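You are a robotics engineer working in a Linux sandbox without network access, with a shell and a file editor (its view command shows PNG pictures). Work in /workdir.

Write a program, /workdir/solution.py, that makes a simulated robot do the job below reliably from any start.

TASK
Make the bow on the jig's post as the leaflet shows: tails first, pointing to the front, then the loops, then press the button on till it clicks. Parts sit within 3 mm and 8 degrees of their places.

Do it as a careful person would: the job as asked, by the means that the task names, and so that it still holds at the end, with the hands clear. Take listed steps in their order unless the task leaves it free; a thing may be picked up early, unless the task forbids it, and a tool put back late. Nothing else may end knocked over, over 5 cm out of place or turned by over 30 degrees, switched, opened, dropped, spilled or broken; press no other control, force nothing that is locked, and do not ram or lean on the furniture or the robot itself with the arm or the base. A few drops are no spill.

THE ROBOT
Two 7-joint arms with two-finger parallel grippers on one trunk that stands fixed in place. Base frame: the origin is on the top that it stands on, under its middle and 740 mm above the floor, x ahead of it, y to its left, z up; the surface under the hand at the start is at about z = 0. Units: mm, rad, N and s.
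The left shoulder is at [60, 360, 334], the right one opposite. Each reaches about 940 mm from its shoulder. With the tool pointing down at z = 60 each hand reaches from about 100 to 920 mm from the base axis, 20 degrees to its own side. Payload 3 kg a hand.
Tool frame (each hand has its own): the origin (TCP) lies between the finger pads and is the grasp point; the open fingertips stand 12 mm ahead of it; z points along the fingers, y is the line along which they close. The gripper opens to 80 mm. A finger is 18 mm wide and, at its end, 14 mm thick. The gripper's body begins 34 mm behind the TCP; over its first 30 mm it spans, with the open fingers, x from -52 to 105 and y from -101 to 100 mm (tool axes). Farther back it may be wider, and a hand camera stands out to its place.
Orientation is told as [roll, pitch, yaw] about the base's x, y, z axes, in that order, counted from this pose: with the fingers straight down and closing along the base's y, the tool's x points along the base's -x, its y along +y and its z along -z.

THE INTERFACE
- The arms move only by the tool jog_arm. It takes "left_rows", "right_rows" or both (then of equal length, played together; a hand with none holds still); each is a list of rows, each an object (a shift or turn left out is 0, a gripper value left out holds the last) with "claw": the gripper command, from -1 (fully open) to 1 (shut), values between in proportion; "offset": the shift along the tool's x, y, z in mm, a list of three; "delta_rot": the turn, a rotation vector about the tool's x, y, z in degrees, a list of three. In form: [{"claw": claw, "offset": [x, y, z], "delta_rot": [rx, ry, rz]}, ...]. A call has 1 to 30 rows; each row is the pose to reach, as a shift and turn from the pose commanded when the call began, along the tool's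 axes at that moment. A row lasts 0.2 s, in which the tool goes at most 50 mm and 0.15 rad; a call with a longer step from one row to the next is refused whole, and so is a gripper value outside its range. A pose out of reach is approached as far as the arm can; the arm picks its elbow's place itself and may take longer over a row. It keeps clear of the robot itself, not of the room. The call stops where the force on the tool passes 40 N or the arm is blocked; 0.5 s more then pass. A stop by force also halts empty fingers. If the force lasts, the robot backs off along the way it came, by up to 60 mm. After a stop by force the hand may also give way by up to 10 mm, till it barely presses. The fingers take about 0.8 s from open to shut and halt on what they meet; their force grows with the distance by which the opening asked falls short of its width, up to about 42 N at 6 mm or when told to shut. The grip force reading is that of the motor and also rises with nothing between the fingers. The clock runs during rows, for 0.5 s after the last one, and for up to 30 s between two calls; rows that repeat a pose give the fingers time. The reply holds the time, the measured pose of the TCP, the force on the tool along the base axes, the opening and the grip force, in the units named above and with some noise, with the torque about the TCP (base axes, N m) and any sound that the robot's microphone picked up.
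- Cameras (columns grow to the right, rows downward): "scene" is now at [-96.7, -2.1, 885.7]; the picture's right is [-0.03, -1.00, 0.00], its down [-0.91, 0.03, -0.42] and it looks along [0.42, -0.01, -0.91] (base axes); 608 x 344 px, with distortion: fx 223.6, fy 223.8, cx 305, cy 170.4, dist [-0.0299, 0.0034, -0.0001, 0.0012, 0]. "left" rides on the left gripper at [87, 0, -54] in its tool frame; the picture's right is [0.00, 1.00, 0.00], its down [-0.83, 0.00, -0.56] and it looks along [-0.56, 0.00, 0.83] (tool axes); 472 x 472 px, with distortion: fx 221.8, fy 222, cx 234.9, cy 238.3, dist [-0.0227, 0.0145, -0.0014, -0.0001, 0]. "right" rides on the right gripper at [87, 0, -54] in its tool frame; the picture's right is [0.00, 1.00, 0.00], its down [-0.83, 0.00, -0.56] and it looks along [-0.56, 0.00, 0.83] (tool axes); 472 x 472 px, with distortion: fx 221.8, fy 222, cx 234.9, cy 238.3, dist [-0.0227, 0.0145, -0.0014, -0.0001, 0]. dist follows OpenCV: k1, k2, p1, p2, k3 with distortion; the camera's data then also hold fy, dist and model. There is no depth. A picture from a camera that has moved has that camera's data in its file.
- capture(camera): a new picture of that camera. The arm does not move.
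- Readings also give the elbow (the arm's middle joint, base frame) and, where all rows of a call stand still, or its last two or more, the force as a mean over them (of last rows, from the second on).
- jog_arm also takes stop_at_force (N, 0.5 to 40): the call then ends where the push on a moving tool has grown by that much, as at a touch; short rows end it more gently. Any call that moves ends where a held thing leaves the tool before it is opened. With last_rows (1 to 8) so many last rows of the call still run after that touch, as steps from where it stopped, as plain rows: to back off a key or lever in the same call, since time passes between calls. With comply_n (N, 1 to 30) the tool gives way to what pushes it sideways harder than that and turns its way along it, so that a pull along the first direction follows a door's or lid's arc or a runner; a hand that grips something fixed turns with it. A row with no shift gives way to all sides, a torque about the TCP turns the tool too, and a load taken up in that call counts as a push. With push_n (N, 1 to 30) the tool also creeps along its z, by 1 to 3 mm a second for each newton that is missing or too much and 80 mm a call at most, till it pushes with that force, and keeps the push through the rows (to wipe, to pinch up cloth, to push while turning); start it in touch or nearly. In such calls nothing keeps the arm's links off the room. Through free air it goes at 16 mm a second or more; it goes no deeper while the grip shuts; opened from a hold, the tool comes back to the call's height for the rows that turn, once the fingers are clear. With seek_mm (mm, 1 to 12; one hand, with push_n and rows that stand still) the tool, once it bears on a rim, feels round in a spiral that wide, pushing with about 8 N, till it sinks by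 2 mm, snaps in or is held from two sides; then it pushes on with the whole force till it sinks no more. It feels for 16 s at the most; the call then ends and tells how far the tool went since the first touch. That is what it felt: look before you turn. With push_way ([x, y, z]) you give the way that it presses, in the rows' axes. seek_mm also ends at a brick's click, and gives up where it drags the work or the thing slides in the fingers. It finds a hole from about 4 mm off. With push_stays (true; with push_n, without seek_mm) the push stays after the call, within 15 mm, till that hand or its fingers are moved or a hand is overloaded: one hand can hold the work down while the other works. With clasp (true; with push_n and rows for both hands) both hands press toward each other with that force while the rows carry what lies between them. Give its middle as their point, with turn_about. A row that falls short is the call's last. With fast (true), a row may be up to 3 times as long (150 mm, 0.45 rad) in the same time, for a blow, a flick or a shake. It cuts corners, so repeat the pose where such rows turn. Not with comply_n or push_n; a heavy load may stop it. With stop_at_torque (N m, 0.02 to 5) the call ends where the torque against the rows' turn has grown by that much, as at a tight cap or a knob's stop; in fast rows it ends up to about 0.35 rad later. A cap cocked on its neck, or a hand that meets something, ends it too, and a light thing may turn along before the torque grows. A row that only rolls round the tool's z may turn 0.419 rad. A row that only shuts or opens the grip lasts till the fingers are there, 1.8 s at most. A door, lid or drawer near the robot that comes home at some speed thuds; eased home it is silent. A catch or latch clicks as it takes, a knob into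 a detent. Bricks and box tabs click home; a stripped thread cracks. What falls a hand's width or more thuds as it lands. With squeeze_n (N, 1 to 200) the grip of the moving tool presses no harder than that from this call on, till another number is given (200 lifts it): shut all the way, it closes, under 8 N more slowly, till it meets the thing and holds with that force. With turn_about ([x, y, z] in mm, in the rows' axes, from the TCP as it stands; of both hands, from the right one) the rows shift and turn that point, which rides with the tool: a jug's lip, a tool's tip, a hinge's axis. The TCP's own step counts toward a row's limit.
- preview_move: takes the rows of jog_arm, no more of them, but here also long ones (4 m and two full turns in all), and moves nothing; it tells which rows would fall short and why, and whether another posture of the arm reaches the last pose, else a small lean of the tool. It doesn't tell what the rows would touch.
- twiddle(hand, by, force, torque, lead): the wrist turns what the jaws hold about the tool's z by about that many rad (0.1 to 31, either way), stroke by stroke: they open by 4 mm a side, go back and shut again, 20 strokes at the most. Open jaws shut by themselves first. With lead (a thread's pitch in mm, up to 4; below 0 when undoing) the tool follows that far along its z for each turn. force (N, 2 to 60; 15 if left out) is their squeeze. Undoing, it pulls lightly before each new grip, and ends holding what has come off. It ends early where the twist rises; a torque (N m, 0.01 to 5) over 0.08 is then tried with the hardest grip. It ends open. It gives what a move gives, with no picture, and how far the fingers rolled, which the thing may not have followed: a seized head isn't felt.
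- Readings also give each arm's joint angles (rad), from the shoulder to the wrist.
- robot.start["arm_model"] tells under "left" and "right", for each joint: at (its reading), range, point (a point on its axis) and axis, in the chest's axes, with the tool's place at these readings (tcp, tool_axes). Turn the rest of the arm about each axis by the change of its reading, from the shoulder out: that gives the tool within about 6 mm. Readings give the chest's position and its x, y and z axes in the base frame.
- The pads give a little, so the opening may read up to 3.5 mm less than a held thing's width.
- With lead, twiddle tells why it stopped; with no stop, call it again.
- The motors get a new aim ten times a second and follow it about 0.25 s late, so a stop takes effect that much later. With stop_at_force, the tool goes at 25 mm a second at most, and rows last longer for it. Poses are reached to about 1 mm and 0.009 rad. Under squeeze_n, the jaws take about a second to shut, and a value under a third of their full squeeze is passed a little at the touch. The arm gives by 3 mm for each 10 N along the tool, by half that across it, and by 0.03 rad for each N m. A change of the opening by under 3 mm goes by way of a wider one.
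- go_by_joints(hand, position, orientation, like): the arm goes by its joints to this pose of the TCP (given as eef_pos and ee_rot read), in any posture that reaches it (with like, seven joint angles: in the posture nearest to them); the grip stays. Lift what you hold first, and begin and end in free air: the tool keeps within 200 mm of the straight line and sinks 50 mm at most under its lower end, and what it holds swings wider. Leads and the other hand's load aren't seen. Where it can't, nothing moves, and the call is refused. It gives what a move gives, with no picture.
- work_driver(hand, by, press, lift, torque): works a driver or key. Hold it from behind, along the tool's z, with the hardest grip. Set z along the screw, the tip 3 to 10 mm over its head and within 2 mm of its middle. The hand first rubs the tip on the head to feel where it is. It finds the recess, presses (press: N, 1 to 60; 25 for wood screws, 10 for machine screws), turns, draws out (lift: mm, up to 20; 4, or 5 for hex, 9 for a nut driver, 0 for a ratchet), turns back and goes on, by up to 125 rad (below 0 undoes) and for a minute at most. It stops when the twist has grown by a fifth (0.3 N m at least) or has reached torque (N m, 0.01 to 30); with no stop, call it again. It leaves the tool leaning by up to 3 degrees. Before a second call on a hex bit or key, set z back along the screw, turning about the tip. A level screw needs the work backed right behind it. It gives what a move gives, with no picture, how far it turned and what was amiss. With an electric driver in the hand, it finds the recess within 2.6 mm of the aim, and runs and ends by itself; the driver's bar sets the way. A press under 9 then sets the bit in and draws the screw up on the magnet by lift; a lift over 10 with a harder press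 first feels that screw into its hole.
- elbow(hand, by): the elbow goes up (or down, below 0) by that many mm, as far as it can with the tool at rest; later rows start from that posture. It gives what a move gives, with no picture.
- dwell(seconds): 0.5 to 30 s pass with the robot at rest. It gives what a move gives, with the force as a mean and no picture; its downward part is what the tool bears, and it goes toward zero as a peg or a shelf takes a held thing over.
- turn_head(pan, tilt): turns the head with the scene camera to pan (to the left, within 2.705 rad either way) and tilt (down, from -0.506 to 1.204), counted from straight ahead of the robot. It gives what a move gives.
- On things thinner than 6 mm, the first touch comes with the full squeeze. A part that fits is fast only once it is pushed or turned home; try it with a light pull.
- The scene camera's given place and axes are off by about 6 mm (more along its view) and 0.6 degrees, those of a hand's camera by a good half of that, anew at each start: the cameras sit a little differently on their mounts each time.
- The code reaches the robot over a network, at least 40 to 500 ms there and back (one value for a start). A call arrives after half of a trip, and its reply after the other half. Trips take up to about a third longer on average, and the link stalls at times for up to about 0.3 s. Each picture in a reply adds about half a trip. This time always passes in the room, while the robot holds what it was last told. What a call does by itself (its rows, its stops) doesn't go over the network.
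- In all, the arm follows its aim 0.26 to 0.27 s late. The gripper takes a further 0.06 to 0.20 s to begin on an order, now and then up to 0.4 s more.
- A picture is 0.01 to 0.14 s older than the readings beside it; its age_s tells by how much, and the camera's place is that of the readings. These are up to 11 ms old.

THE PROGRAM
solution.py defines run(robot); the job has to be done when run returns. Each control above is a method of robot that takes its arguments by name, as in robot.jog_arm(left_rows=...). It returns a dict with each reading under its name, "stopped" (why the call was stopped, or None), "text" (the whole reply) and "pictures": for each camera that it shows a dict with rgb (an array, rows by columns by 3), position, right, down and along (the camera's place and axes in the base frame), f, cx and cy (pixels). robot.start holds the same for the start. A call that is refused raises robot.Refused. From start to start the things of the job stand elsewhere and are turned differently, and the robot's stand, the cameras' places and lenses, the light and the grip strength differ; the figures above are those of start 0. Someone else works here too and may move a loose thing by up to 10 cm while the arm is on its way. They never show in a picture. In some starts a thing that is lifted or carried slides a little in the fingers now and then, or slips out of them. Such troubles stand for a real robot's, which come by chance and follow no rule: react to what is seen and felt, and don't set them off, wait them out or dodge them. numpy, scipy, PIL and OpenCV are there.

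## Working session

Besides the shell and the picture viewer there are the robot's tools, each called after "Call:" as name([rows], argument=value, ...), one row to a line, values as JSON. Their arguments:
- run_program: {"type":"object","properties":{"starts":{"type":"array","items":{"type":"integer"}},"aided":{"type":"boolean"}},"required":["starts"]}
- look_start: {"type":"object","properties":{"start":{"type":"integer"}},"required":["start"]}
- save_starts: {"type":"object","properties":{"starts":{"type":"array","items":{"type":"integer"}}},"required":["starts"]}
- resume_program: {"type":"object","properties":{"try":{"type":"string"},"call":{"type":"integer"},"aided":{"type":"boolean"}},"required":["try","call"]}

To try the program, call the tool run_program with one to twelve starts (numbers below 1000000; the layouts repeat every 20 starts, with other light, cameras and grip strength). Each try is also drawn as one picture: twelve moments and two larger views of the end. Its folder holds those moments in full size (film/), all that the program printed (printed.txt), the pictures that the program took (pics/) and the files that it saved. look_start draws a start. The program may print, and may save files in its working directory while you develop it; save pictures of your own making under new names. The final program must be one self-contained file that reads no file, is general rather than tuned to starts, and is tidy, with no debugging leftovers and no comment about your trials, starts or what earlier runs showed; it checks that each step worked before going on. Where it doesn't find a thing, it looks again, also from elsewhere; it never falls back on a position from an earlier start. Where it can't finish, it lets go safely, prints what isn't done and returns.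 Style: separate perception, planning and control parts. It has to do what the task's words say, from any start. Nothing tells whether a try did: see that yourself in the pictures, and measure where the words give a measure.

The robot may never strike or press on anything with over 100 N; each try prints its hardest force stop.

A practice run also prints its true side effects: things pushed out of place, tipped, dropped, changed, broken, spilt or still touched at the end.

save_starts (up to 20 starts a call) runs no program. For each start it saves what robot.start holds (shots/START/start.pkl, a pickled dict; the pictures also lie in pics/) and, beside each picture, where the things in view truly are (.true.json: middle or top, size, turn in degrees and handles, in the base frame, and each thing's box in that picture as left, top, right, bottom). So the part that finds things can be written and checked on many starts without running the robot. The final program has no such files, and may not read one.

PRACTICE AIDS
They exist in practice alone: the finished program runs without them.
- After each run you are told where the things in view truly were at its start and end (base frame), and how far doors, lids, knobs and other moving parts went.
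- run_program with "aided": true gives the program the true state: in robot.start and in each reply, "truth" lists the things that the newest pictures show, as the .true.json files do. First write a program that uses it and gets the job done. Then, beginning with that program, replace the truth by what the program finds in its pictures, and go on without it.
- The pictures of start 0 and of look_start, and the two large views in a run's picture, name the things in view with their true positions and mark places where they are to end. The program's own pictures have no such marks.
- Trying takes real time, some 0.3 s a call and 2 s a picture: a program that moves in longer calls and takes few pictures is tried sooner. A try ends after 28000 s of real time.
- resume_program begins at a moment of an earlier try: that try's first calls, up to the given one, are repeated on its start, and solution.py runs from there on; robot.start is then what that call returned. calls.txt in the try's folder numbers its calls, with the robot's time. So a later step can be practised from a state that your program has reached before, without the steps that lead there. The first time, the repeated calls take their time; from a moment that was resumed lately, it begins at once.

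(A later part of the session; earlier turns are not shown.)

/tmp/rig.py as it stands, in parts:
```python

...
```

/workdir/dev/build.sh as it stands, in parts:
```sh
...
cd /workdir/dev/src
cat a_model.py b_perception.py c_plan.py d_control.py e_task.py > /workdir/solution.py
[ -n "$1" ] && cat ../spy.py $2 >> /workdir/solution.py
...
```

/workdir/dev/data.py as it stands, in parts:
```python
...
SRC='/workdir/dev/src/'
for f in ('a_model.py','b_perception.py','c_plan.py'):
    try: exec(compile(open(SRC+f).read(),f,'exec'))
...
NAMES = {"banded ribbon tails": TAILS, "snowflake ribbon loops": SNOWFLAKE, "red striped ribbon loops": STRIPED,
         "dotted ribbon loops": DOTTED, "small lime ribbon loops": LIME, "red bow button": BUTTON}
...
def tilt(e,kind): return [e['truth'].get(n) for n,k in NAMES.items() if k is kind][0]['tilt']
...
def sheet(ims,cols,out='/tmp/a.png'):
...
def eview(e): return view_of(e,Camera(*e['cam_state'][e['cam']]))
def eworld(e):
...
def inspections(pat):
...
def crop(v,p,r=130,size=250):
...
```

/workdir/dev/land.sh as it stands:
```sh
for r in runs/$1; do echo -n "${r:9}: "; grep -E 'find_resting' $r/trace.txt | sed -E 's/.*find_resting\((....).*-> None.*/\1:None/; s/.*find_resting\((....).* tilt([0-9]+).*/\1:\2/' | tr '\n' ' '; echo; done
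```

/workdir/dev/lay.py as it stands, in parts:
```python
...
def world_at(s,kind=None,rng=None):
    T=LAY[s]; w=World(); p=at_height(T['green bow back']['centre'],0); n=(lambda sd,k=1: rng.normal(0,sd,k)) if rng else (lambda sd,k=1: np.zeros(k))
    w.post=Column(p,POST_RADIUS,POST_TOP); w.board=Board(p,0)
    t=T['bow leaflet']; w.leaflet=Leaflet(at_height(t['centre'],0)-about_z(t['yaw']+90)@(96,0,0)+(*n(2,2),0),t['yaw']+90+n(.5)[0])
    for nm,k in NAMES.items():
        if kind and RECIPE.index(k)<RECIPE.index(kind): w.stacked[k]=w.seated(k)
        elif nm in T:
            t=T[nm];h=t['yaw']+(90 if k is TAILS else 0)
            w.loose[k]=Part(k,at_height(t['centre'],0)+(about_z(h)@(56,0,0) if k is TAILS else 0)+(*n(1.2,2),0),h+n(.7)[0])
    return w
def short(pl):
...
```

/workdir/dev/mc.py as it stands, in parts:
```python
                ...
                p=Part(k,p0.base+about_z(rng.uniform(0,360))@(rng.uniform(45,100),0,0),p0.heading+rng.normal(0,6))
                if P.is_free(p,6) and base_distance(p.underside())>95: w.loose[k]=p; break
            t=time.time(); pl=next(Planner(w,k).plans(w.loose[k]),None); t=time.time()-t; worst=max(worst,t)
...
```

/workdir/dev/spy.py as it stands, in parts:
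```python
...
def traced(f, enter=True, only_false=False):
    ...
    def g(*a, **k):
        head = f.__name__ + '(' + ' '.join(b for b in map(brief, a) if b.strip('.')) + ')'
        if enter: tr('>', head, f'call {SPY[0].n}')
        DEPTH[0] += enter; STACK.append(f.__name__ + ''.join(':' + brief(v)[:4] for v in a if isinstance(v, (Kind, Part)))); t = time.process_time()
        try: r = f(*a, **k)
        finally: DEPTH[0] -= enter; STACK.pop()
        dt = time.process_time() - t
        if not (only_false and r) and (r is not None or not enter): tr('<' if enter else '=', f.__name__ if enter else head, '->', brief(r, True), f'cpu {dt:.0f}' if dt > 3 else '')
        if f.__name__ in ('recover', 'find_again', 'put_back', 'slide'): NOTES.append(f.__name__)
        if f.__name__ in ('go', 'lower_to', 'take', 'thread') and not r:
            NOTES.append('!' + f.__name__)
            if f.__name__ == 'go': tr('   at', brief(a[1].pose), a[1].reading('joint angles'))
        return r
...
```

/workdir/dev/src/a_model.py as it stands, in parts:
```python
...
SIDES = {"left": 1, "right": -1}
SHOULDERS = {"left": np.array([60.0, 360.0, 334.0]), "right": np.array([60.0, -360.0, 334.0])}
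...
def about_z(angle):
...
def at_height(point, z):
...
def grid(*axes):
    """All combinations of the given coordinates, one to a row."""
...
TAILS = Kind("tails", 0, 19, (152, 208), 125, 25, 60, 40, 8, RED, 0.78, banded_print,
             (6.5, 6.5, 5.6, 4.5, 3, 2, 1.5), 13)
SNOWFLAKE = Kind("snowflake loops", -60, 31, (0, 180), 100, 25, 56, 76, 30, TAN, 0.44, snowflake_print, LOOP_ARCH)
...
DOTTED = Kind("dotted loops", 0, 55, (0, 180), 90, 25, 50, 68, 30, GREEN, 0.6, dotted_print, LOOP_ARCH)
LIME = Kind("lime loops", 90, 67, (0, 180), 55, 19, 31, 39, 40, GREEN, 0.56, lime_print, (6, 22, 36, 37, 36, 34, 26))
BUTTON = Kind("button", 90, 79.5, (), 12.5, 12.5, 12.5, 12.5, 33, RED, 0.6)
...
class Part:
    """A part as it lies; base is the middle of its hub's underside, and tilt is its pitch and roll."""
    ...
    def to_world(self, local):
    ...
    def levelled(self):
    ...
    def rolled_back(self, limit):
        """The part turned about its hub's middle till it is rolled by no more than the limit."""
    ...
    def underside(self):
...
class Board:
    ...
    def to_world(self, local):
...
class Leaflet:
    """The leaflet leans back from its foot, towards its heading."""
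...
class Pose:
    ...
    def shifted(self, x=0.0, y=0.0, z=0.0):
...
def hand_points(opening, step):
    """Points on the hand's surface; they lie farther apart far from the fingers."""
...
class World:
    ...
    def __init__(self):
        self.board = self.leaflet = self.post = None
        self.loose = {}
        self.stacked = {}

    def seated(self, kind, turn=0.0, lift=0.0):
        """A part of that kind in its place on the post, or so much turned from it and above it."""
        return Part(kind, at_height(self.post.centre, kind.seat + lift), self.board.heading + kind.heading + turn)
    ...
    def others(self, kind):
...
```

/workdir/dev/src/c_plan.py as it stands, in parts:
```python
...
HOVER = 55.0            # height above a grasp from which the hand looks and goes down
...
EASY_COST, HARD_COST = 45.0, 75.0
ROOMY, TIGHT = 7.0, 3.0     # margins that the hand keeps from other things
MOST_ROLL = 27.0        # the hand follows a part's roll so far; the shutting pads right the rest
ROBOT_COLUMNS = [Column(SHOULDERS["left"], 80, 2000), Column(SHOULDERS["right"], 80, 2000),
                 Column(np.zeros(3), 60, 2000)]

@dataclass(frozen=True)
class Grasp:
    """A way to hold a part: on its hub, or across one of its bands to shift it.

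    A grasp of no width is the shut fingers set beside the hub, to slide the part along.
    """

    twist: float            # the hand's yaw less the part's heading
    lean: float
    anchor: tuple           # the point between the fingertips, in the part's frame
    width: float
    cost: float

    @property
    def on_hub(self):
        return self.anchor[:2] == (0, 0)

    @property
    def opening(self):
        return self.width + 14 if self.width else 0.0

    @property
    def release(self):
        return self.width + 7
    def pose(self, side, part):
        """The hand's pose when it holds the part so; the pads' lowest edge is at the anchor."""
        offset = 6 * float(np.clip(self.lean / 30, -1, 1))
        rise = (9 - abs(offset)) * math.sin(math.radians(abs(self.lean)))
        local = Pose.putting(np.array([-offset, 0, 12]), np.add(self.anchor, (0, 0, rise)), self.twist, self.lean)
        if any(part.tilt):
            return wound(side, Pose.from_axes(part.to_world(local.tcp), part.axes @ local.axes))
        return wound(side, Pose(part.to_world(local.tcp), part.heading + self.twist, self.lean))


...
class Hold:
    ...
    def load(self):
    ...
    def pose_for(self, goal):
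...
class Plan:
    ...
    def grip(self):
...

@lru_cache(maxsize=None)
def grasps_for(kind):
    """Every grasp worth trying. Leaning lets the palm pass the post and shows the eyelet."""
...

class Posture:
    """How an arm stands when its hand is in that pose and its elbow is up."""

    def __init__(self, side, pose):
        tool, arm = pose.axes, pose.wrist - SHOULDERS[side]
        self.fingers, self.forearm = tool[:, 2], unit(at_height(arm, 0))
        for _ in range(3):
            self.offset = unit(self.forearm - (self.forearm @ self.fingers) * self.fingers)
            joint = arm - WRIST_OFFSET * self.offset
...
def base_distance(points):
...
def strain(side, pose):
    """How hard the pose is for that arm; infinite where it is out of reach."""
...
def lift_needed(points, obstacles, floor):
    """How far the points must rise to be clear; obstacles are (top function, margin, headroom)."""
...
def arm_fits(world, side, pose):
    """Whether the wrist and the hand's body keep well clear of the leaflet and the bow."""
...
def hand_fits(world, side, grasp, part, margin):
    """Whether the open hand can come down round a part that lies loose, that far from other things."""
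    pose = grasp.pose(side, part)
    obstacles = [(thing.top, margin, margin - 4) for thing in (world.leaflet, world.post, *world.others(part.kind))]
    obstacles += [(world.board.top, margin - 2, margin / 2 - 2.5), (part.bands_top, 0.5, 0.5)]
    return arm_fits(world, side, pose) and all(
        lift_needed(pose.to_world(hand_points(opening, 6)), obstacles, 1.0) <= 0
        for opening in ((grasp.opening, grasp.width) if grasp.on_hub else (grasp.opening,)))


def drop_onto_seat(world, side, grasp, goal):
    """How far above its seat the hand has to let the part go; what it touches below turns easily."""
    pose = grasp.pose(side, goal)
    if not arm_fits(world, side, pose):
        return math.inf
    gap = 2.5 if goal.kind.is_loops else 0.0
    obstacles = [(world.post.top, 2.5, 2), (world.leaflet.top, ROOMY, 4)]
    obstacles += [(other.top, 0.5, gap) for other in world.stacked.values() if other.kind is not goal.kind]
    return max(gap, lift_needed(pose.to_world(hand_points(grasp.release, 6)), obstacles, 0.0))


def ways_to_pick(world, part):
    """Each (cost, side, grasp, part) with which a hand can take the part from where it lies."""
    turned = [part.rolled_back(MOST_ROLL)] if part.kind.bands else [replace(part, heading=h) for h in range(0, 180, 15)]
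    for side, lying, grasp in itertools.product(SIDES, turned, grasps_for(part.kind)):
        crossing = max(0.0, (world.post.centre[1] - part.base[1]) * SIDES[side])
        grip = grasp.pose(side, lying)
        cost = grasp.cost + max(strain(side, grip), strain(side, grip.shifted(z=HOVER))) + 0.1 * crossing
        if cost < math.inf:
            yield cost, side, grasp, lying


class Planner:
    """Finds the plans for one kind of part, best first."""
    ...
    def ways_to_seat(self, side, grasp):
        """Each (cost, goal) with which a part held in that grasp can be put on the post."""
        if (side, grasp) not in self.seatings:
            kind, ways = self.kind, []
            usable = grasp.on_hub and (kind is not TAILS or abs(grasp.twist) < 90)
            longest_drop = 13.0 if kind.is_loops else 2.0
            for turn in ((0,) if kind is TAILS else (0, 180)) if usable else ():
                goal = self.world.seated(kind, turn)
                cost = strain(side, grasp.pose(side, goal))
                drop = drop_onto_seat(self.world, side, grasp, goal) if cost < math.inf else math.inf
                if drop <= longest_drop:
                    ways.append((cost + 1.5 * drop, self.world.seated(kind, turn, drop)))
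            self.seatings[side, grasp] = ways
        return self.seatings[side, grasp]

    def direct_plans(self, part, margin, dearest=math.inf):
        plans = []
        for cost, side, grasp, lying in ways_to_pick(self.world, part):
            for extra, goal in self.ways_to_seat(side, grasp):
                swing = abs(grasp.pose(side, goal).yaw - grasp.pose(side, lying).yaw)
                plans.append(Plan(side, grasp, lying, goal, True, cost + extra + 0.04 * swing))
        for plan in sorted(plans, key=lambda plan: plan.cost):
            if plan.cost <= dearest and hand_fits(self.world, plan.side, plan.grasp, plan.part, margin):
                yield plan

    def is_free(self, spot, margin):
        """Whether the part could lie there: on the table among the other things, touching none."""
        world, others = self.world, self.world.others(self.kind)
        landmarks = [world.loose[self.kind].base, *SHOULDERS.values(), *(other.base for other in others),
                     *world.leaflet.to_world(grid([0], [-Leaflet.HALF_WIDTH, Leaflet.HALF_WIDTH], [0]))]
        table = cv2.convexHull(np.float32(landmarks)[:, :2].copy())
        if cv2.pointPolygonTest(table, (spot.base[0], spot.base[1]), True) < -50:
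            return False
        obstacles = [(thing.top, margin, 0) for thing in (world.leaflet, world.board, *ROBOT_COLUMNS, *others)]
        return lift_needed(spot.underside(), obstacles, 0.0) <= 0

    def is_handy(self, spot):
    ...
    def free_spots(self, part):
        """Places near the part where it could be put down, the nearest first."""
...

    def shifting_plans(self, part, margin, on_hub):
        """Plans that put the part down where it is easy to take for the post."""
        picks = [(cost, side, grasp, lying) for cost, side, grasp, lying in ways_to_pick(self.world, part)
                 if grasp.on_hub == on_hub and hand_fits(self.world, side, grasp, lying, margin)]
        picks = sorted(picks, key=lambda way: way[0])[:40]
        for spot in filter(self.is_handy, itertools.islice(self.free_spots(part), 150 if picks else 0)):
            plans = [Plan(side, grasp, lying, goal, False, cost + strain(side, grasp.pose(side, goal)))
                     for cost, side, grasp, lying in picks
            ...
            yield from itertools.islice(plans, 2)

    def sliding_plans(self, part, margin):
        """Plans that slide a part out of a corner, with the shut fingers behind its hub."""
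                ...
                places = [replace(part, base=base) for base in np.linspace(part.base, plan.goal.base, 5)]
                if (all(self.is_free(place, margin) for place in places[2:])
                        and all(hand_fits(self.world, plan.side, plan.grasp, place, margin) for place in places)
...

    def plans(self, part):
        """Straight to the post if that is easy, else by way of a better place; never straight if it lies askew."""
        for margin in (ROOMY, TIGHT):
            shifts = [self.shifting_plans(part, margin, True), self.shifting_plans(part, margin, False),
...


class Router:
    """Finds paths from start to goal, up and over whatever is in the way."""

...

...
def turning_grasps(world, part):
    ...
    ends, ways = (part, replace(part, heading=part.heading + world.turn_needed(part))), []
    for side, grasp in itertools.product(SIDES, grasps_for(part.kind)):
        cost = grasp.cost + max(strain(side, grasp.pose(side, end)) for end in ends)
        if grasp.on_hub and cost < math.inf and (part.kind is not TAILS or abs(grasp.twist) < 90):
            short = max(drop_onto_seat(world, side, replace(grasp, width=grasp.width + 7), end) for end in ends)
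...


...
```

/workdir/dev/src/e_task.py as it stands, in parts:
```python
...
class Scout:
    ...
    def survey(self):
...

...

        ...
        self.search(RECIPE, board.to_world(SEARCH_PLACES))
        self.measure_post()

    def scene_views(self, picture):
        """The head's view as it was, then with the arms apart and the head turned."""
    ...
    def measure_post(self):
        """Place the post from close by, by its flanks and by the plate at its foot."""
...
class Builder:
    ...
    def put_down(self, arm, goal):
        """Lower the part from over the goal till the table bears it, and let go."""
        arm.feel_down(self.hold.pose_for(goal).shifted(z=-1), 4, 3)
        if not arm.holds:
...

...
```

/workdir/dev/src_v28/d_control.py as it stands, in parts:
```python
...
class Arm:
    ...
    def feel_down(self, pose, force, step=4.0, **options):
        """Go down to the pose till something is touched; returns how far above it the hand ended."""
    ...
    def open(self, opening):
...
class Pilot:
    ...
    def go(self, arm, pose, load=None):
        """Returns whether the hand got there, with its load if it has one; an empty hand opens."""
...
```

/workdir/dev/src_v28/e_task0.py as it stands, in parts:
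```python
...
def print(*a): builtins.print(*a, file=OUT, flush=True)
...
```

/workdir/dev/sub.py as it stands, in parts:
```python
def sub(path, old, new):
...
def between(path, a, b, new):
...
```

View /tmp/a.png

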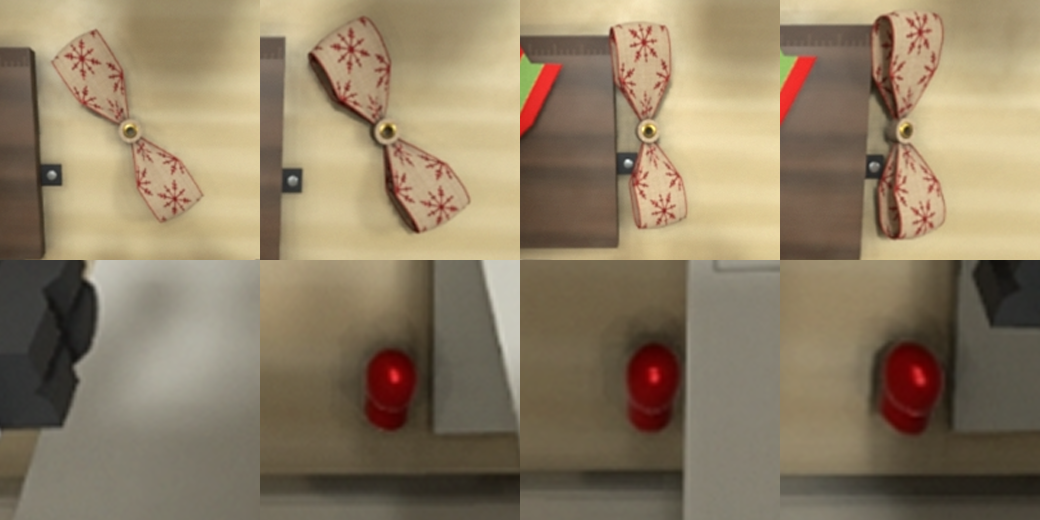

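```bash
cd /workdir; cat > /tmp/t.py <<'E'
exec(open('/workdir/dev/lay.py').read())
L=pickle.load(open('/workdir/runs/031_start45/log.pkl','rb')); w=eworld(L[-1])
part=Part(SNOWFLAKE,np.array([325.9,280.6,6.]),187.,(-1.4,20.7)); w.loose[SNOWFLAKE]=part
for c,side,g,ly in sorted(ways_to_pick(w,part),key=lambda x:x[0])[:14]:
    pose=g.pose(side,ly); o=[]
    for op in (g.opening,g.width+8,g.width):
        pts=pose.to_world(hand_points(op,6))
        o.append('op%d board %.1f bands %.1f floor %.1f st %.0f post %.0f'%(op,lift_needed(pts,[(w.board.top,1,-1)],-50.),lift_needed(pts,[(ly.bands_top,.5,.5)],-50.),lift_needed(pts,[],1.),lift_needed(pts,[(x.top,3,-1) for x in w.others(SNOWFLAKE)],-50.),lift_needed(pts,[(w.post.top,3,-1)],-50.)))
    print(side,g.twist,g.lean,g.width,'%.0f'%c,arm_fits(w,side,pose),' | '.join(o))
E
timeout 100 python3 /tmp/t.py
```

```text
left 180 25 22 1 True op36 board -38.2 bands -11.0 floor 4.5 st -46 post -46 | op30 board -38.3 bands -11.0 floor 3.5 st -48 post -48 | op22 board -37.2 bands -9.2 floor 2.1 st -49 post -49
left 180 30 22 3 True op36 board -29.7 bands -4.4 floor 4.5 st -46 post -46 | op30 board -34.6 bands -4.4 floor 3.4 st -48 post -48 | op22 board -33.2 bands -4.4 floor 2.0 st -49 post -49
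left 180 18 22 4 True op36 board -44.9 bands -20.1 floor 4.6 st -46 post -46 | op30 board -45.0 bands -20.1 floor 3.5 st -47 post -47 | op22 board -45.2 bands -9.9 floor 2.1 st -49 post -49
left 170 25 22 6 True op36 board -19.9 bands -10.4 floor 4.3 st -47 post -47 | op30 board -31.0 bands -10.4 floor 3.2 st -48 post -48 | op22 board -44.4 bands -1.5 floor 1.8 st -49 post -49
left 180 35 22 6 True op36 board -28.2 bands 2.6 floor 4.5 st -47 post -47 | op30 board -32.1 bands 2.6 floor 3.4 st -48 post -48 | op22 board -31.7 bands 2.6 floor 2.0 st -49 post -49
left 190 25 22 6 True op36 board -29.1 bands -10.4 floor 4.4 st -47 post -47 | op30 board -29.1 bands -10.4 floor 3.4 st -48 post -48 | op22 board -30.1 bands -6.1 floor 2.0 st -49 post -49
left 170 30 22 8 True op36 board -19.2 bands -3.8 floor 4.3 st -47 post -47 | op30 board -29.7 bands -3.8 floor 3.2 st -48 post -48 | op22 board -42.1 bands -2.2 floor 1.8 st -49 post -49
left 180 40 22 8 True op36 board -26.5 bands 9.5 floor 4.5 st -47 post -47 | op30 board -27.5 bands 9.5 floor 3.4 st -48 post -48 | op22 board -28.2 bands 9.5 floor 2.0 st -49 post -49
left 190 30 22 8 True op36 board -27.3 bands -3.8 floor 4.4 st -47 post -47 | op30 board -27.3 bands -3.8 floor 3.3 st -48 post -48 | op22 board -28.2 bands -3.8 floor 1.9 st -49 post -49
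left 170 18 22 9 True op36 board -20.8 bands -19.5 floor 4.2 st -47 post -47 | op30 board -47.1 bands -19.5 floor 3.2 st -48 post -48 | op22 board -47.1 bands 0.5 floor 1.7 st -49 post -49
left 190 18 22 9 True op36 board -30.0 bands -18.9 floor 4.6 st -46 post -46 | op30 board -30.0 bands -11.8 floor 3.5 st -47 post -47 | op22 board -33.8 bands -6.7 floor 2.2 st -49 post -49
left 160 25 22 10 True op36 board -20.2 bands -10.5 floor 3.7 st -47 post -47 | op30 board -31.6 bands -0.6 floor 2.6 st -48 post -48 | op22 board -43.7 bands -0.1 floor 1.3 st -50 post -50
left 170 35 22 11 True op36 board -18.4 bands 3.2 floor 4.3 st -47 post -47 | op30 board -28.4 bands 3.2 floor 3.3 st -48 post -48 | op22 board -35.5 bands 3.2 floor 1.8 st -49 post -49
left 180 45 22 11 False op36 board -24.7 bands 16.5 floor 4.5 st -47 post -47 | op30 board -24.0 bands 16.5 floor 3.6 st -47 post -47 | op22 board -23.6 bands 16.5 floor 3.6 st -47 post -47
```

```bash
cd /workdir; cat > /tmp/e.py <<'E'
exec(open('/workdir/dev/sub.py').read())
A,B,C,D,E='a_model.py','b_perception.py','c_plan.py','d_control.py','e_task.py'
sub(C,'''MOST_ROLL = 27.0        # the hand follows a part's roll so far; the shutting pads right the rest
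''','''HAND_ROLLS = (27, 15, 5)    # the hand follows a part's roll so far; the shutting pads right the rest
''')
between(C,'''    turned = [part.rolled_back''','''        crossing =''','''    turned = ([part.rolled_back(limit) for limit in {min(abs(part.tilt[1]), limit) for limit in HAND_ROLLS}]
              if part.kind.bands else [replace(part, heading=heading) for heading in range(0, 180, 15)])
    for side, lying, grasp in itertools.product(SIDES, turned, grasps_for(part.kind)):
''')
sub(C,'''        cost = grasp.cost + max(strain(side, grip), strain(side, grip.shifted(z=HOVER))) + 0.1 * crossing
''','''        cost = (grasp.cost + max(strain(side, grip), strain(side, grip.shifted(z=HOVER)))
                + 0.1 * crossing + 2 * abs(lying.tilt[1] - part.tilt[1]))
''')
sub(C,"obstacles, 1.0) <= 0\n        for opening","obstacles, 0.75 * margin - 4.25) <= 0\n        for opening")
E
python3 /tmp/e.py; cat > /tmp/t.py <<'E'
exec(open('/workdir/dev/lay.py').read())
def show(w,part):
    w.loose[part.kind]=part; t=time.time(); pl=next(Planner(w,part.kind).plans(part),None)
    print(part.kind.name[:4],np.round(part.tilt),short(pl),pl and np.round(pl.part.tilt),pl and np.round([pl.grip.yaw,pl.grip.lean,pl.grip.roll]),'t%.0f'%(time.time()-t),flush=True)
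L=pickle.load(open('/workdir/runs/031_start45/log.pkl','rb'))
show(eworld(L[-1]),Part(SNOWFLAKE,np.array([325.9,280.6,6.]),187.,(-1.4,20.7)))
for name,i,k in (('027_start44',60,LIME),('027_start45',39,DOTTED),('027_start49',20,SNOWFLAKE),('027_start58',49,LIME),('027_start58',11,TAILS)):
    L=pickle.load(open(f'/workdir/runs/{name}/log.pkl','rb')); _,b,h,tl=pickle.load(open(f'/tmp/rest_{name}_{i}.pkl','rb')); show(eworld(L[i]),Part(k,b,h,tl))
E
timeout 500 python3 /tmp/t.py
```

```text
snow [-1. 21.] l 180/25 SHIFT[ 0. 39.]0 c14 [-1. 15.] [  0.  25. -17.] t16
lime [-40.  31.] r -10/25 SHIFT[ -1. -79.]-30 c51 [-40.  15.] [ 47. -13.  18.] t11
dott [-7. 41.] r -10/25 SHIFT[ -1. -79.]-30 c36 [-7. 27.] [34. 19. 30.] t14
snow [ -1. -44.] l 0/25 SHIFT[-0. 79.]0 c36 [ -1. -27.] [-14.  21. -29.] t10
lime [-7.  6.] r 0/25 SHIFT[  0. -40.]0 c4 [-7.  6.] [85. 18.  6.] t19
tail [-1. -9.] l 332/0B SHIFT[-0. 40.]-60 c80 [-1. -5.] [-33.  -4.  -4.] t5
```

```bash
cd /workdir; cat > /tmp/e.py <<'E'
exec(open('/workdir/dev/sub.py').read())
A,B,C,D,E='a_model.py','b_perception.py','c_plan.py','d_control.py','e_task.py'
sub(C,'''ROOMY, TIGHT = 7.0, 3.0     # margins that the hand keeps from other things
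''','')
sub(C,'''@dataclass(frozen=True)
class Grasp:''','''@dataclass(frozen=True)
class Margin:
    """How far a hand keeps from other things; below zero it may touch, as it feels its way down."""

    beside: float
    above: float
    ground: float       # above the table and the board


ROOMY, TIGHT = Margin(7, 3, 1), Margin(3, -1, -2)


@dataclass(frozen=True)
class Grasp:''')
sub(C,"(thing.top, margin, margin - 4)","(thing.top, margin.beside, margin.above)")
sub(C,"(world.board.top, margin - 2, margin / 2 - 2.5)","(world.board.top, margin.beside - 2, margin.ground)")
sub(C,"0.75 * margin - 4.25","margin.ground")
sub(C,"(world.leaflet.top, ROOMY, 4)","(world.leaflet.top, ROOMY.beside, ROOMY.above)")
sub(C,"self.is_free(place, margin) for","self.is_free(place, margin.beside) for")
sub(C,"        for margin in (ROOMY, TIGHT):","        for margin in (ROOMY, TIGHT) if part.on_table else (TIGHT,):")
sub(C,"def is_free(self, spot, margin):","def is_free(self, spot, gap):")
sub(C,"[(thing.top, margin, 0) for thing in (world.leaflet, world.board, *ROBOT","[(thing.top, gap, 0) for thing in (world.leaflet, world.board, *ROBOT")
E
python3 /tmp/e.py; cp dev/rig_drop.py /tmp/rig.py; cat >> /tmp/rig.py <<'E'
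RIG_SEED=2; RIG_SHARE=(0.1,0.5); RIG_TIMES=dict(tai=2,sno=2,str=2,dot=2,lim=2,but=1)
E
sed -i "s/if f.__name__ in ('recover', 'find_again', 'put_back', 'slide')/if f.__name__ in ('recover', 'put_back', 'slide') or f.__name__ == 'find_again' and 'recover' not in str(STACK)/; s/            NOTES.append('!' + f.__name__)/            NOTES.extend(['!' + f.__name__] * (f.__name__ != 'go' or a[1].opening > 10))/" dev/spy.py; dev/build.sh dev /tmp/rig.py
```

```text
1963 /workdir/solution.py
```

Call:
run_program(starts=[45,49,58,42,47,52], aided=true)

```text
start 45: the program ran to its end; ended at 276 s after 144 calls; force stops 0; side effects: none; picture: runs/032_start45/film.png
truly, at the start (base frame, mm): banded ribbon tails middle [466.0, 407.0, 6.0], turned -80.0 degrees; snowflake ribbon loops middle [232.0, 345.0, 15.0], turned 64.0 degrees; red striped ribbon loops middle [220.0, -193.0, 15.0], turned 59.0 degrees; dotted ribbon loops middle [368.0, -145.0, 15.0], turned -112.0 degrees; small lime ribbon loops middle [489.0, -141.0, 20.0], turned -118.0 degrees; red bow button middle [537.0, -265.0, 17.0], turned -139.0 degrees; bow leaflet middle [651.0, 85.0, 133.0], turned -91.0 degrees; green bow back middle [360.0, 120.0, 51.0], turned -90.0 degrees
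truly, at the end (base frame, mm): banded ribbon tails middle [305.0, 119.0, 25.0], turned -90.0 degrees; snowflake ribbon loops middle [330.0, 274.0, 22.0], turned -2.0 degrees; red striped ribbon loops middle [220.0, -193.0, 15.0], turned 59.0 degrees; dotted ribbon loops middle [368.0, -145.0, 15.0], turned -112.0 degrees; small lime ribbon loops middle [489.0, -141.0, 20.0], turned -118.0 degrees; red bow button middle [537.0, -265.0, 17.0], turned -139.0 degrees
Stopped: no hand can take the snowflake loops.
Not done: the snowflake loops: not on the post; the striped loops: not on the post; the dotted loops: not on the post; the lime loops: not on the post; the button: not on the post.
true turns [0, 58, -1, 68, -28] calls 144 recover recover recover recover untwist

start 49: the program ran to its end; ended at 1133 s after 657 calls; force stops 1, the hardest at 40 N; side effects: none; picture: runs/032_start49/film.png
truly, at the start (base frame, mm): banded ribbon tails middle [444.0, 309.0, 6.0], turned -87.0 degrees; snowflake ribbon loops middle [256.0, 319.0, 15.0], turned -111.0 degrees; red striped ribbon loops middle [256.0, -233.0, 15.0], turned -106.0 degrees; dotted ribbon loops middle [374.0, -307.0, 15.0], turned -91.0 degrees; small lime ribbon loops middle [457.0, -231.0, 20.0], turned -110.0 degrees; red bow button middle [546.0, -275.0, 17.0], turned -9.0 degrees; bow leaflet middle [634.0, -16.0, 133.0], turned -88.0 degrees; green bow back middle [360.0, 20.0, 51.0], turned -90.0 degrees
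truly, at the end (base frame, mm): banded ribbon tails middle [305.0, 20.0, 25.0], turned -90.0 degrees; snowflake ribbon loops middle [360.0, 21.0, 46.0], turned 120.0 degrees; red striped ribbon loops middle [359.0, 21.0, 58.0], turned -119.0 degrees; dotted ribbon loops middle [360.0, 21.0, 70.0], turned 0.0 degrees; small lime ribbon loops middle [360.0, 20.0, 87.0], turned -90.0 degrees; red bow button middle [360.0, 20.0, 96.0], turned 7.0 degrees
The bow is made.
true turns [0, 0, 1, 0, 0] calls 657 recover recover recover recover recover STOP recover recover recover recover recover recover

start 58: the program ran to its end; ended at 301 s after 170 calls; force stops 0; side effects: none; picture: runs/032_start58/film.png
truly, at the start (base frame, mm): banded ribbon tails middle [457.0, 572.0, 6.0], turned -96.0 degrees; snowflake ribbon loops middle [183.0, 553.0, 15.0], turned -120.0 degrees; red striped ribbon loops middle [194.0, 65.0, 15.0], turned -97.0 degrees; dotted ribbon loops middle [311.0, 51.0, 15.0], turned -104.0 degrees; small lime ribbon loops middle [448.0, 85.0, 20.0], turned -95.0 degrees; red bow button middle [574.0, -39.0, 17.0], turned -122.0 degrees; bow leaflet middle [633.0, 245.0, 133.0], turned -86.0 degrees; green bow back middle [360.0, 320.0, 51.0], turned -90.0 degrees
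truly, at the end (base frame, mm): banded ribbon tails middle [305.0, 319.0, 25.0], turned -90.0 degrees; snowflake ribbon loops middle [288.0, 426.0, 33.0], turned -165.0 degrees; red striped ribbon loops middle [194.0, 65.0, 15.0], turned -97.0 degrees; dotted ribbon loops middle [311.0, 51.0, 15.0], turned -104.0 degrees; small lime ribbon loops middle [448.0, 85.0, 20.0], turned -95.0 degrees; red bow button middle [574.0, -39.0, 17.0], turned -122.0 degrees
Stopped: no hand can take the snowflake loops.
Not done: the snowflake loops: not on the post; the striped loops: not on the post; the dotted loops: not on the post; the lime loops: not on the post; the button: not on the post.
true turns [0, 75, 23, 76, -5] calls 170 recover recover recover

start 42: the program ran to its end; ended at 1116 s after 594 calls; force stops 0; side effects: none; picture: runs/032_start42/film.png
truly, at the start (base frame, mm): banded ribbon tails middle [535.0, 641.0, 6.0], turned -132.0 degrees; red striped ribbon loops middle [159.0, 114.0, 15.0], turned -55.0 degrees; dotted ribbon loops middle [324.0, -4.0, 15.0], turned -82.0 degrees; small lime ribbon loops middle [454.0, 50.0, 20.0], turned -109.0 degrees; red bow button middle [585.0, -38.0, 17.0], turned -26.0 degrees; bow leaflet middle [620.0, 236.0, 133.0], turned -91.0 degrees; green bow back middle [360.0, 320.0, 51.0], turned -90.0 degrees
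truly, at the end (base frame, mm): banded ribbon tails middle [305.0, 321.0, 25.0], turned -91.0 degrees; snowflake ribbon loops middle [359.0, 321.0, 46.0], turned 120.0 degrees; red striped ribbon loops middle [360.0, 320.0, 58.0], turned 57.0 degrees; dotted ribbon loops middle [360.0, 321.0, 70.0], turned 0.0 degrees; small lime ribbon loops middle [360.0, 321.0, 87.0], turned -90.0 degrees; red bow button middle [360.0, 320.0, 96.0], turned -58.0 degrees
The bow is made.
true turns [-1, 0, -3, 0, 0] calls 594 recover recover slip recover slip recover recover recover recover recover recover recover recover slip recover recover

start 47: the program ran to its end; ended at 853 s after 444 calls; force stops 0; side effects: none; picture: runs/032_start47/film.png
truly, at the start (base frame, mm): banded ribbon tails middle [435.0, 380.0, 6.0], turned -90.0 degrees; snowflake ribbon loops middle [243.0, 405.0, 15.0], turned -87.0 degrees; red striped ribbon loops middle [135.0, -134.0, 15.0], turned 92.0 degrees; dotted ribbon loops middle [267.0, -193.0, 15.0], turned -102.0 degrees; small lime ribbon loops middle [516.0, -157.0, 20.0], turned -23.0 degrees; red bow button middle [456.0, -240.0, 17.0], turned -83.0 degrees; bow leaflet middle [616.0, 150.0, 133.0], turned -89.0 degrees; green bow back middle [360.0, 120.0, 51.0], turned -90.0 degrees
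truly, at the end (base frame, mm): banded ribbon tails middle [305.0, 119.0, 25.0], turned -90.0 degrees; snowflake ribbon loops middle [360.0, 120.0, 46.0], turned 120.0 degrees; red striped ribbon loops middle [360.0, 120.0, 58.0], turned 60.0 degrees; dotted ribbon loops middle [360.0, 120.0, 70.0], turned 180.0 degrees; small lime ribbon loops middle [429.0, -39.0, 20.0], turned 19.0 degrees; red bow button middle [456.0, -240.0, 17.0], turned -83.0 degrees
Stopped: no hand can take the lime loops.
Not done: the lime loops: not on the post; the button: not on the post.
true turns [0, 0, 0, 0, -71] calls 444 recover recover recover recover recover recover recover recover recover recover

start 52: the program ran to its end; ended at 1197 s after 671 calls; force stops 0; side effects: none; picture: runs/032_start52/film.png
truly, at the start (base frame, mm): banded ribbon tails middle [433.0, 280.0, 6.0], turned -82.0 degrees; snowflake ribbon loops middle [219.0, 340.0, 15.0], turned -100.0 degrees; red striped ribbon loops middle [213.0, -260.0, 15.0], turned -81.0 degrees; dotted ribbon loops middle [327.0, -291.0, 15.0], turned -86.0 degrees; small lime ribbon loops middle [457.0, -230.0, 20.0], turned -97.0 degrees; red bow button middle [529.0, -329.0, 17.0], turned -67.0 degrees; bow leaflet middle [640.0, 38.0, 133.0], turned -87.0 degrees; green bow back middle [360.0, 20.0, 51.0], turned -90.0 degrees
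truly, at the end (base frame, mm): banded ribbon tails middle [305.0, 20.0, 25.0], turned -90.0 degrees; snowflake ribbon loops middle [360.0, 20.0, 46.0], turned 121.0 degrees; red striped ribbon loops middle [360.0, 21.0, 58.0], turned -119.0 degrees; dotted ribbon loops middle [360.0, 21.0, 70.0], turned -180.0 degrees; small lime ribbon loops middle [360.0, 21.0, 87.0], turned -90.0 degrees; red bow button middle [360.0, 20.0, 96.0], turned -63.0 degrees
The bow is made.
true turns [0, 1, 1, 0, 0] calls 671 recover recover recover recover recover !lower_to find_again recover !lower_to find_again !lower_to find_again recover recover recover recover recover
```

```bash
cd /workdir; bash dev/land.sh '032_*'; for s in 45 58 47; do grep -E 'find_resting|approach|find_parts' runs/032_start$s/trace.txt | tail -3 | cut -c1-170; echo; done; grep -B14 -A8 'STOP' runs/032_start49/trace.txt | cut -c1-190 | head -30
```

```text
start42: tail:0 tail:0 tail:0 snow:0 snow:0 stri:0 stri:34 dott:0 dott:21 lime:0 lime:None lime:None lime:None lime:27 lime:None lime:None lime:33 butt:0 
start45: tail:0 tail:0 snow:2 snow:24 
start47: tail:0 tail:10 tail:10 snow:1 snow:9 stri:0 stri:0 dott:0 dott:0 lime:0 lime:0 
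start49: tail:3 tail:3 tail:0 snow:0 snow:21 stri:7 stri:7 stri:7 stri:7 dott:9 dott:20 dott:20 lime:None lime:None lime:24 lime:0 butt:0 
start52: tail:0 tail:0 snow:0 snow:7 snow:7 stri:24 stri:24 stri:23 stri:25 stri:25 stri:23 stri:22 dott:0 dott:7 lime:0 lime:0 butt:0 
start58: tail:8 tail:8 tail:8 snow:None snow:None snow:0 
   < approach -> Plan(left 180/30 w22 post snow[360.1 119.8  37.7] h120 c18) cpu 9
         = find_resting(snow [343.3 200.8   0. ]) -> snow[329.9 268.3   7.4] h179 t[-0.6 25.7] ERR[-0.1 -5.7  0.4  0.8] tilt24 cpu 11
   > approach(snow[329.9 268.3   7.4] h179 t[-0.6 25.7]) call 139

         = find_resting(snow [239.7 321.2   0. ]) -> None cpu 13
         = find_resting(snow [232.6 581.3   0. ]) -> snow[286.  424.7  20.2] h16 t[-1.2 -0.4] ERR[-2.  -1.3  2.2  0.6] tilt0 cpu 12
   > approach(snow[286.  424.7  20.2] h16 t[-1.2 -0.4]) call 168

   < approach -> Plan(right 180/10 w22 post lime[360.1 120.1  69.8] h270 c19) cpu 6
         = find_resting(lime [408.3   9.9   0. ]) -> lime[428.4 -38.7   0. ] h19 ERR[-0.6  0.3  0.   0.2] tilt0 cpu 14
   > approach(lime[428.4 -38.7   0. ] h19) call 440

         = find_resting(stri [ 283.6 -167.     0. ]) -> stri[ 283.6 -166.9    7.7] h71 t[-8.  2.] ERR[ 0.6  2.1 -0.3 -0.3] tilt7 cpu 13
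       < inspect -> stri[ 283.6 -166.9    7.7] h71 t[-8.  2.] ERR[ 0.6  2.1 -0.3 -0.3] tilt7 cpu 14
   > approach(stri[ 283.6 -166.9    7.7] h71 t[-8.  2.]) call 290
   < approach -> Plan(right 0/25 w22 SHIFT stri[ 283.6 -246.9    0. ] h71 c2) cpu 7
   > lower_to(right Pose[ 284. -169.   24.   72.   17.    2.]) call 295
     = feel_down(right Pose[ 284. -169.   24.   72.   17.    2.] 4) -> -1.6 
   < lower_to -> True 
   > take(right Plan(right 0/25 w22 SHIFT stri[ 283.6 -246.9    0. ] h71 c2)) call 298
     pic 46 right call 300
     = measure_part(stri[ 283.4 -166.8    7.8] h71 t[-8.  2.]) -> stri[ 283.7 -166.1    7.8] h72 t[-8.  2.] ERR[ 0.7  2.9 -1.2  0.5] tilt7 
   < take -> True 
   > carry(right Plan(right 0/25 w22 SHIFT stri[ 283.6 -246.9    0. ] h71 c2)) call 300
   < carry -> True 
   > put_down(right stri[ 283.6 -246.9    0. ] h71) call 303
     STOP 304 stopped in row 20 (right hand): the force on the tool passed its limit at 40 N (the readings are from after the stop); the commanded pose is now the m
     = feel_down(right Pose[ 284. -247.   14.   70.   25.   -0.] 4 3) -> 1.0 
   < put_down -> True 
   > approach(stri[ 283.6 -246.9    0. ] h71) call 307
     > recheck(right stri[ 283.6 -246.9    0. ] h71) call 309
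       pic 47 right call 310
       = find_parts([stri]) -> {stri[ 283.8 -248.1    0. ] h70 ERR[ 0.8 -0.1  0.  -0. ] tilt0, dott[ 374.5 -307.8    0. ] h89 ERR[ 0.5 -0.8  0.   0.2] tilt0} 
     < recheck -> stri[ 283.8 -248.1    0. ] h70 ERR[ 0.8 -0.1  0.  -0. ] tilt0 
   < approach -> Plan(right 0/30 w22 post stri[360.2  19.7  45.5] h60 c9) cpu 4
--
     > press_home(right) call 646
       ['heard: snap']
       = feel_down(right Pose[360.  20.  96.  90.   0.   0.] 12 1.5) -> 6.9 
     < press_home -> True 
   < seat -> True 
   > align(butt) call 650
```

```bash
cd /workdir; cat > /tmp/t.py <<'E'
exec(open('/workdir/dev/data.py').read())
ims=[]
for r,k in (('032_start45',SNOWFLAKE),('032_start58',SNOWFLAKE),('032_start47',LIME)):
    for name,i,kk,es in [x for x in inspections(r) if x[2] is k][-1:]:
        t=[es[0]['seen'].get(n) for n,q in NAMES.items() if q is k][0]; print(name,i,t)
        ims+=[crop(eview(e),t['centre'],150,300) for e in es]
sheet(ims,4)
E
timeout 100 python3 /tmp/t.py
```

```text
032_start45 27 {'name': 'snowflake ribbon loops', 'centre': [330.0, 274.0, 22.0], 'size': [200.0, 50.0, 30.0], 'yaw': -2.0, 'tilt': 24, 'foot_top_z': [-2.0, 46.0]}
032_start58 31 {'name': 'snowflake ribbon loops', 'centre': [288.0, 426.0, 33.0], 'size': [200.0, 50.0, 30.0], 'yaw': -165.0, 'tilt': 0, 'foot_top_z': [18.0, 48.0]}
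032_start47 71 {'name': 'small lime ribbon loops', 'centre': [429.0, -39.0, 20.0], 'size': [111.0, 38.0, 40.0], 'yaw': 19.0, 'tilt': 0, 'foot_top_z': [0.0, 40.0]}
```

View /tmp/a.png

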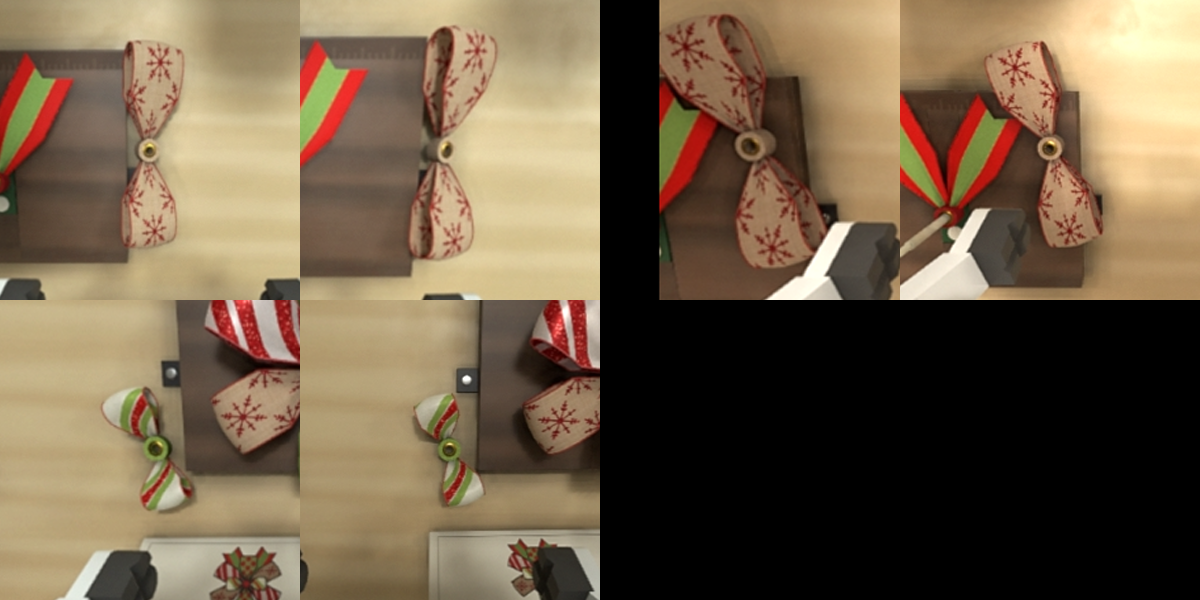

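```bash
cd /workdir; cat > /tmp/e.py <<'E'
exec(open('/workdir/dev/sub.py').read())
A,B,C,D,E='a_model.py','b_perception.py','c_plan.py','d_control.py','e_task.py'
sub(C,'''    cost: float

    @property
    def on_hub''','''    cost: float
    aside: float = 0.0      # how far the anchor is off the middle between the open fingers

    @property
    def on_hub''')
sub(C,"np.array([-offset, 0, 12])","np.array([-offset, self.aside, 12])")
between(C,'''@lru_cache(maxsize=None)
def grasps_for''','class Posture','''def hub_grasps(kind):
    """The grasps fit for threading. Leaning lets the palm pass the post and shows the eyelet."""
    if kind is BUTTON:
        return [Grasp(twist, lean, (0, 0, 11), 24, 0.3 * abs(lean - 15))
                for twist in (0, 180) for lean in (-15, 0, 15, 30)]
    best_lean = 40 if kind is TAILS else 25
    return [Grasp(flip + turn, lean, (0, 0, 2), 22, 0.5 * abs(turn) + 0.5 * abs(lean - best_lean))
            for flip in (0, 180) for turn in (0, 10, -10, 20, -20, 30, -30, 45, -45)
            for lean in (-12, 0, 10, 18, 25, 30, 35, 40, 45)]


def band_grasps(kind):
    """Grasps across a band, for a part whose hub is out of reach."""
    return [Grasp(band + flip, lean, tuple(about_z(band) @ (0.74 * kind.reach, 0, 2)), 2 * kind.half_width, 45 + 0.2 * lean)
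            for band, flip, lean in itertools.product(kind.bands, (0, 180), (0, 25, 35, 45))]


def cramped_grasps(kind):
    """Grasps for a part in a tight place: high on its hub, or with one finger close by it."""
    return [replace(grasp, anchor=(0, 0, grasp.anchor[2] + lift), aside=aside, cost=grasp.cost + lift + abs(aside))
            for grasp, lift, aside in itertools.product(hub_grasps(kind), (0, 5), (0, -5, 5))
            if grasp.lean in (0, 18, 30) and (lift or aside)]


''')
sub(C,'def ways_to_pick(world, part):','def ways_to_pick(world, part, grasps):')
sub(C,'itertools.product(SIDES, turned, grasps_for(part.kind))','itertools.product(SIDES, turned, grasps)')
sub(C,"usable = grasp.on_hub and (kind is not TAILS or abs(grasp.twist) < 90)","usable = kind is not TAILS or abs(grasp.twist) < 90")
sub(C,"ways_to_pick(self.world, part):\n            for extra","ways_to_pick(self.world, part, hub_grasps(self.kind)):\n            for extra")
between(C,'''    def shifting_plans(''','''        for spot in filter''','''    def shifting_plans(self, part, margin, grasps):
        """Plans that put the part down where it is easy to take for the post."""
        ways = sorted(ways_to_pick(self.world, part, grasps), key=lambda way: way[0])
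        picks = list(itertools.islice((way for way in ways if hand_fits(self.world, *way[1:], margin)), 40))
''')
between(C,'''        for margin in (ROOMY, TIGHT) if''','class Router','''        for margin in (ROOMY, TIGHT) if part.on_table else (TIGHT,):
            grasps = (hub_grasps, band_grasps) if margin is ROOMY else (hub_grasps, cramped_grasps, band_grasps)
            sorts = [*(self.shifting_plans(part, margin, grasps_of(self.kind)) for grasps_of in grasps),
                     self.sliding_plans(part.levelled(), margin)]
            if part.on_table:
                sorts = [self.direct_plans(part, margin, HARD_COST), *sorts, self.direct_plans(part, margin)]
            for plans in sorts:
                yield from itertools.islice(plans, 12)


''')
sub(C,"itertools.product(SIDES, grasps_for(part.kind))","itertools.product(SIDES, hub_grasps(part.kind))")
sub(C,"if grasp.on_hub and cost < math.inf and (","if cost < math.inf and (")
sub(E,'''"""Lower the part from over the goal till the table bears it, and let go."""
        arm.feel_down(self.hold.pose_for(goal).shifted(z=-1), 4, 3)''','''"""Lower the part from over the goal to the table, and let go."""
        arm.feel_down(self.hold.pose_for(goal).shifted(z=1), 4, 3)''')
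E
python3 /tmp/e.py; grep -n grasps_for dev/src/[a-d]*.py dev/src/e_task.py; cat > dev/hard.py <<'E'
exec(open('/workdir/dev/lay.py').read())
def show(w,part):
    w.loose[part.kind]=part; t=time.time(); pl=next(Planner(w,part.kind).plans(part),None)
    print(part.kind.name[:4],np.round(part.tilt),short(pl),pl and (pl.grasp.anchor[2],pl.grasp.aside),pl and np.round(pl.part.tilt),pl and np.round([pl.grip.yaw,pl.grip.lean,pl.grip.roll]),'t%.0f'%(time.time()-t),flush=True)
for name,part in (('032_start45',Part(SNOWFLAKE,np.array([329.9,268.3,7.4]),179.,(-.6,25.7))),('032_start58',Part(SNOWFLAKE,np.array([286.,424.7,20.2]),16.,(-1.2,-.4))),('032_start47',Part(LIME,np.array([428.4,-38.7,0]),19.))):
    L=pickle.load(open(f'/workdir/runs/{name}/log.pkl','rb')); show(eworld(L[-1]),part)
E
timeout 500 python3 dev/hard.py
```

```text
snow [-1. 26.] l 180/30 SHIFT[ 0. 80.]0 c9 (7, 0) [-1. 26.] [-15.  27. -29.] t9
snow [-1. -0.] NONE None None None t5
lime [0. 0.] r -20/30 SHIFT[  0. -40.]0 c26 (7, 5) [0. 0.] [-1. 30.  0.] t23
```

```bash
cd /workdir; cat > /tmp/t.py <<'E'
exec(open('/workdir/dev/lay.py').read())
L=pickle.load(open('/workdir/runs/032_start58/log.pkl','rb')); w=eworld(L[-1])
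part=Part(SNOWFLAKE,np.array([286.,424.7,20.2]),16.,(-1.2,-.4)); w.loose[SNOWFLAKE]=part
ways=sorted(ways_to_pick(w,part,hub_grasps(SNOWFLAKE)+cramped_grasps(SNOWFLAKE)),key=lambda x:x[0])
ok=[x for x in ways if hand_fits(w,*x[1:],TIGHT)]; print(len(ways),len(ok),[(round(x[0]),x[1],x[2].twist,x[2].lean) for x in ok[:5]])
P=Planner(w,SNOWFLAKE); sp=list(itertools.islice(P.free_spots(part),150)); print(len(sp),[ (np.round(s.base[:2]),s.heading,P.is_handy(s)) for s in sp[:150:12]])
print({k.name[:4]:np.round(p.base) for k,p in w.loose.items()}, w.leaflet)
E
timeout 300 python3 /tmp/t.py
```

```text
172 79 [(4, 'left', 0, 30), (9, 'left', -10, 30), (9, 'left', 0, 30), (9, 'left', 0, 30), (9, 'left', 0, 30)]
0 []
{'stri': array([195.,  64.,   0.]), 'dott': array([311.,  49.,   0.]), 'lime': array([448.,  84.,   0.]), 'butt': array([573., -40.,   0.]), 'snow': array([286., 425.,  20.])} Leaflet(foot=array([538.75, 237.5 ,   0.  ]), heading=np.float64(4.4375))
```

```bash
cd /workdir; cat > /tmp/e.py <<'E'
exec(open('/workdir/dev/sub.py').read())
A,B,C,D,E='a_model.py','b_perception.py','c_plan.py','d_control.py','e_task.py'
sub(A,'''        self.stacked = {}

''','''        self.stacked = {}
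        self.first_places = []      # where the parts lay at first, and so where there is table

''')
between(C,'''        world, others = self.world, self.world.others(self.kind)
        landmarks''','''        table = cv2''','''        world, others = self.world, self.world.others(self.kind)
        landmarks = [world.loose[self.kind].base, *world.first_places, *SHOULDERS.values(),
                     *world.leaflet.to_world(grid([0], [-Leaflet.HALF_WIDTH, Leaflet.HALF_WIDTH], [0]))]
''')
sub(E,'''        self.measure_post()

''','''        world.first_places = [part.base for part in world.loose.values()]
        self.measure_post()

''')
sub('/workdir/dev/lay.py',"    for nm,k in NAMES.items():\n","    w.first_places=[at_height(T[nm]['centre'],0) for nm in NAMES if nm in T]\n    for nm,k in NAMES.items():\n")
sub('/workdir/dev/hard.py',"show(eworld(L[-1]),part)","w=eworld(L[-1]); w.first_places=world_at(int(name[9:])%20).first_places; show(w,part)")
sub('/workdir/dev/mc.py',"P.is_free(p,6) and base_distance(p.underside())>95","P.is_free(p,14) and base_distance(p.underside())>95 and base_distance(p.base)>185")
E
python3 /tmp/e.py; timeout 300 python3 dev/hard.py; (timeout 3000 python3 dev/mc.py 2 5 > /tmp/mc0.txt 2>&1 &) ; (timeout 3000 python3 dev/mc.py 3 5 > /tmp/mc1.txt 2>&1 &); dev/build.sh dev /tmp/rig.py
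```

```text
snow [-1. 26.] l 180/30 SHIFT[ 0. 80.]0 c9 (7, 0) [-1. 26.] [-15.  27. -29.] t12
snow [-1. -0.] l 0/30 SHIFT[-40.  80.]0 c5 (2, 0.0) [-1. -0.] [16. 29. -0.] t2
lime [0. 0.] r -20/30 SHIFT[  0. -40.]0 c26 (7, 5) [0. 0.] [-1. 30.  0.] t21
1974 /workdir/solution.py
```

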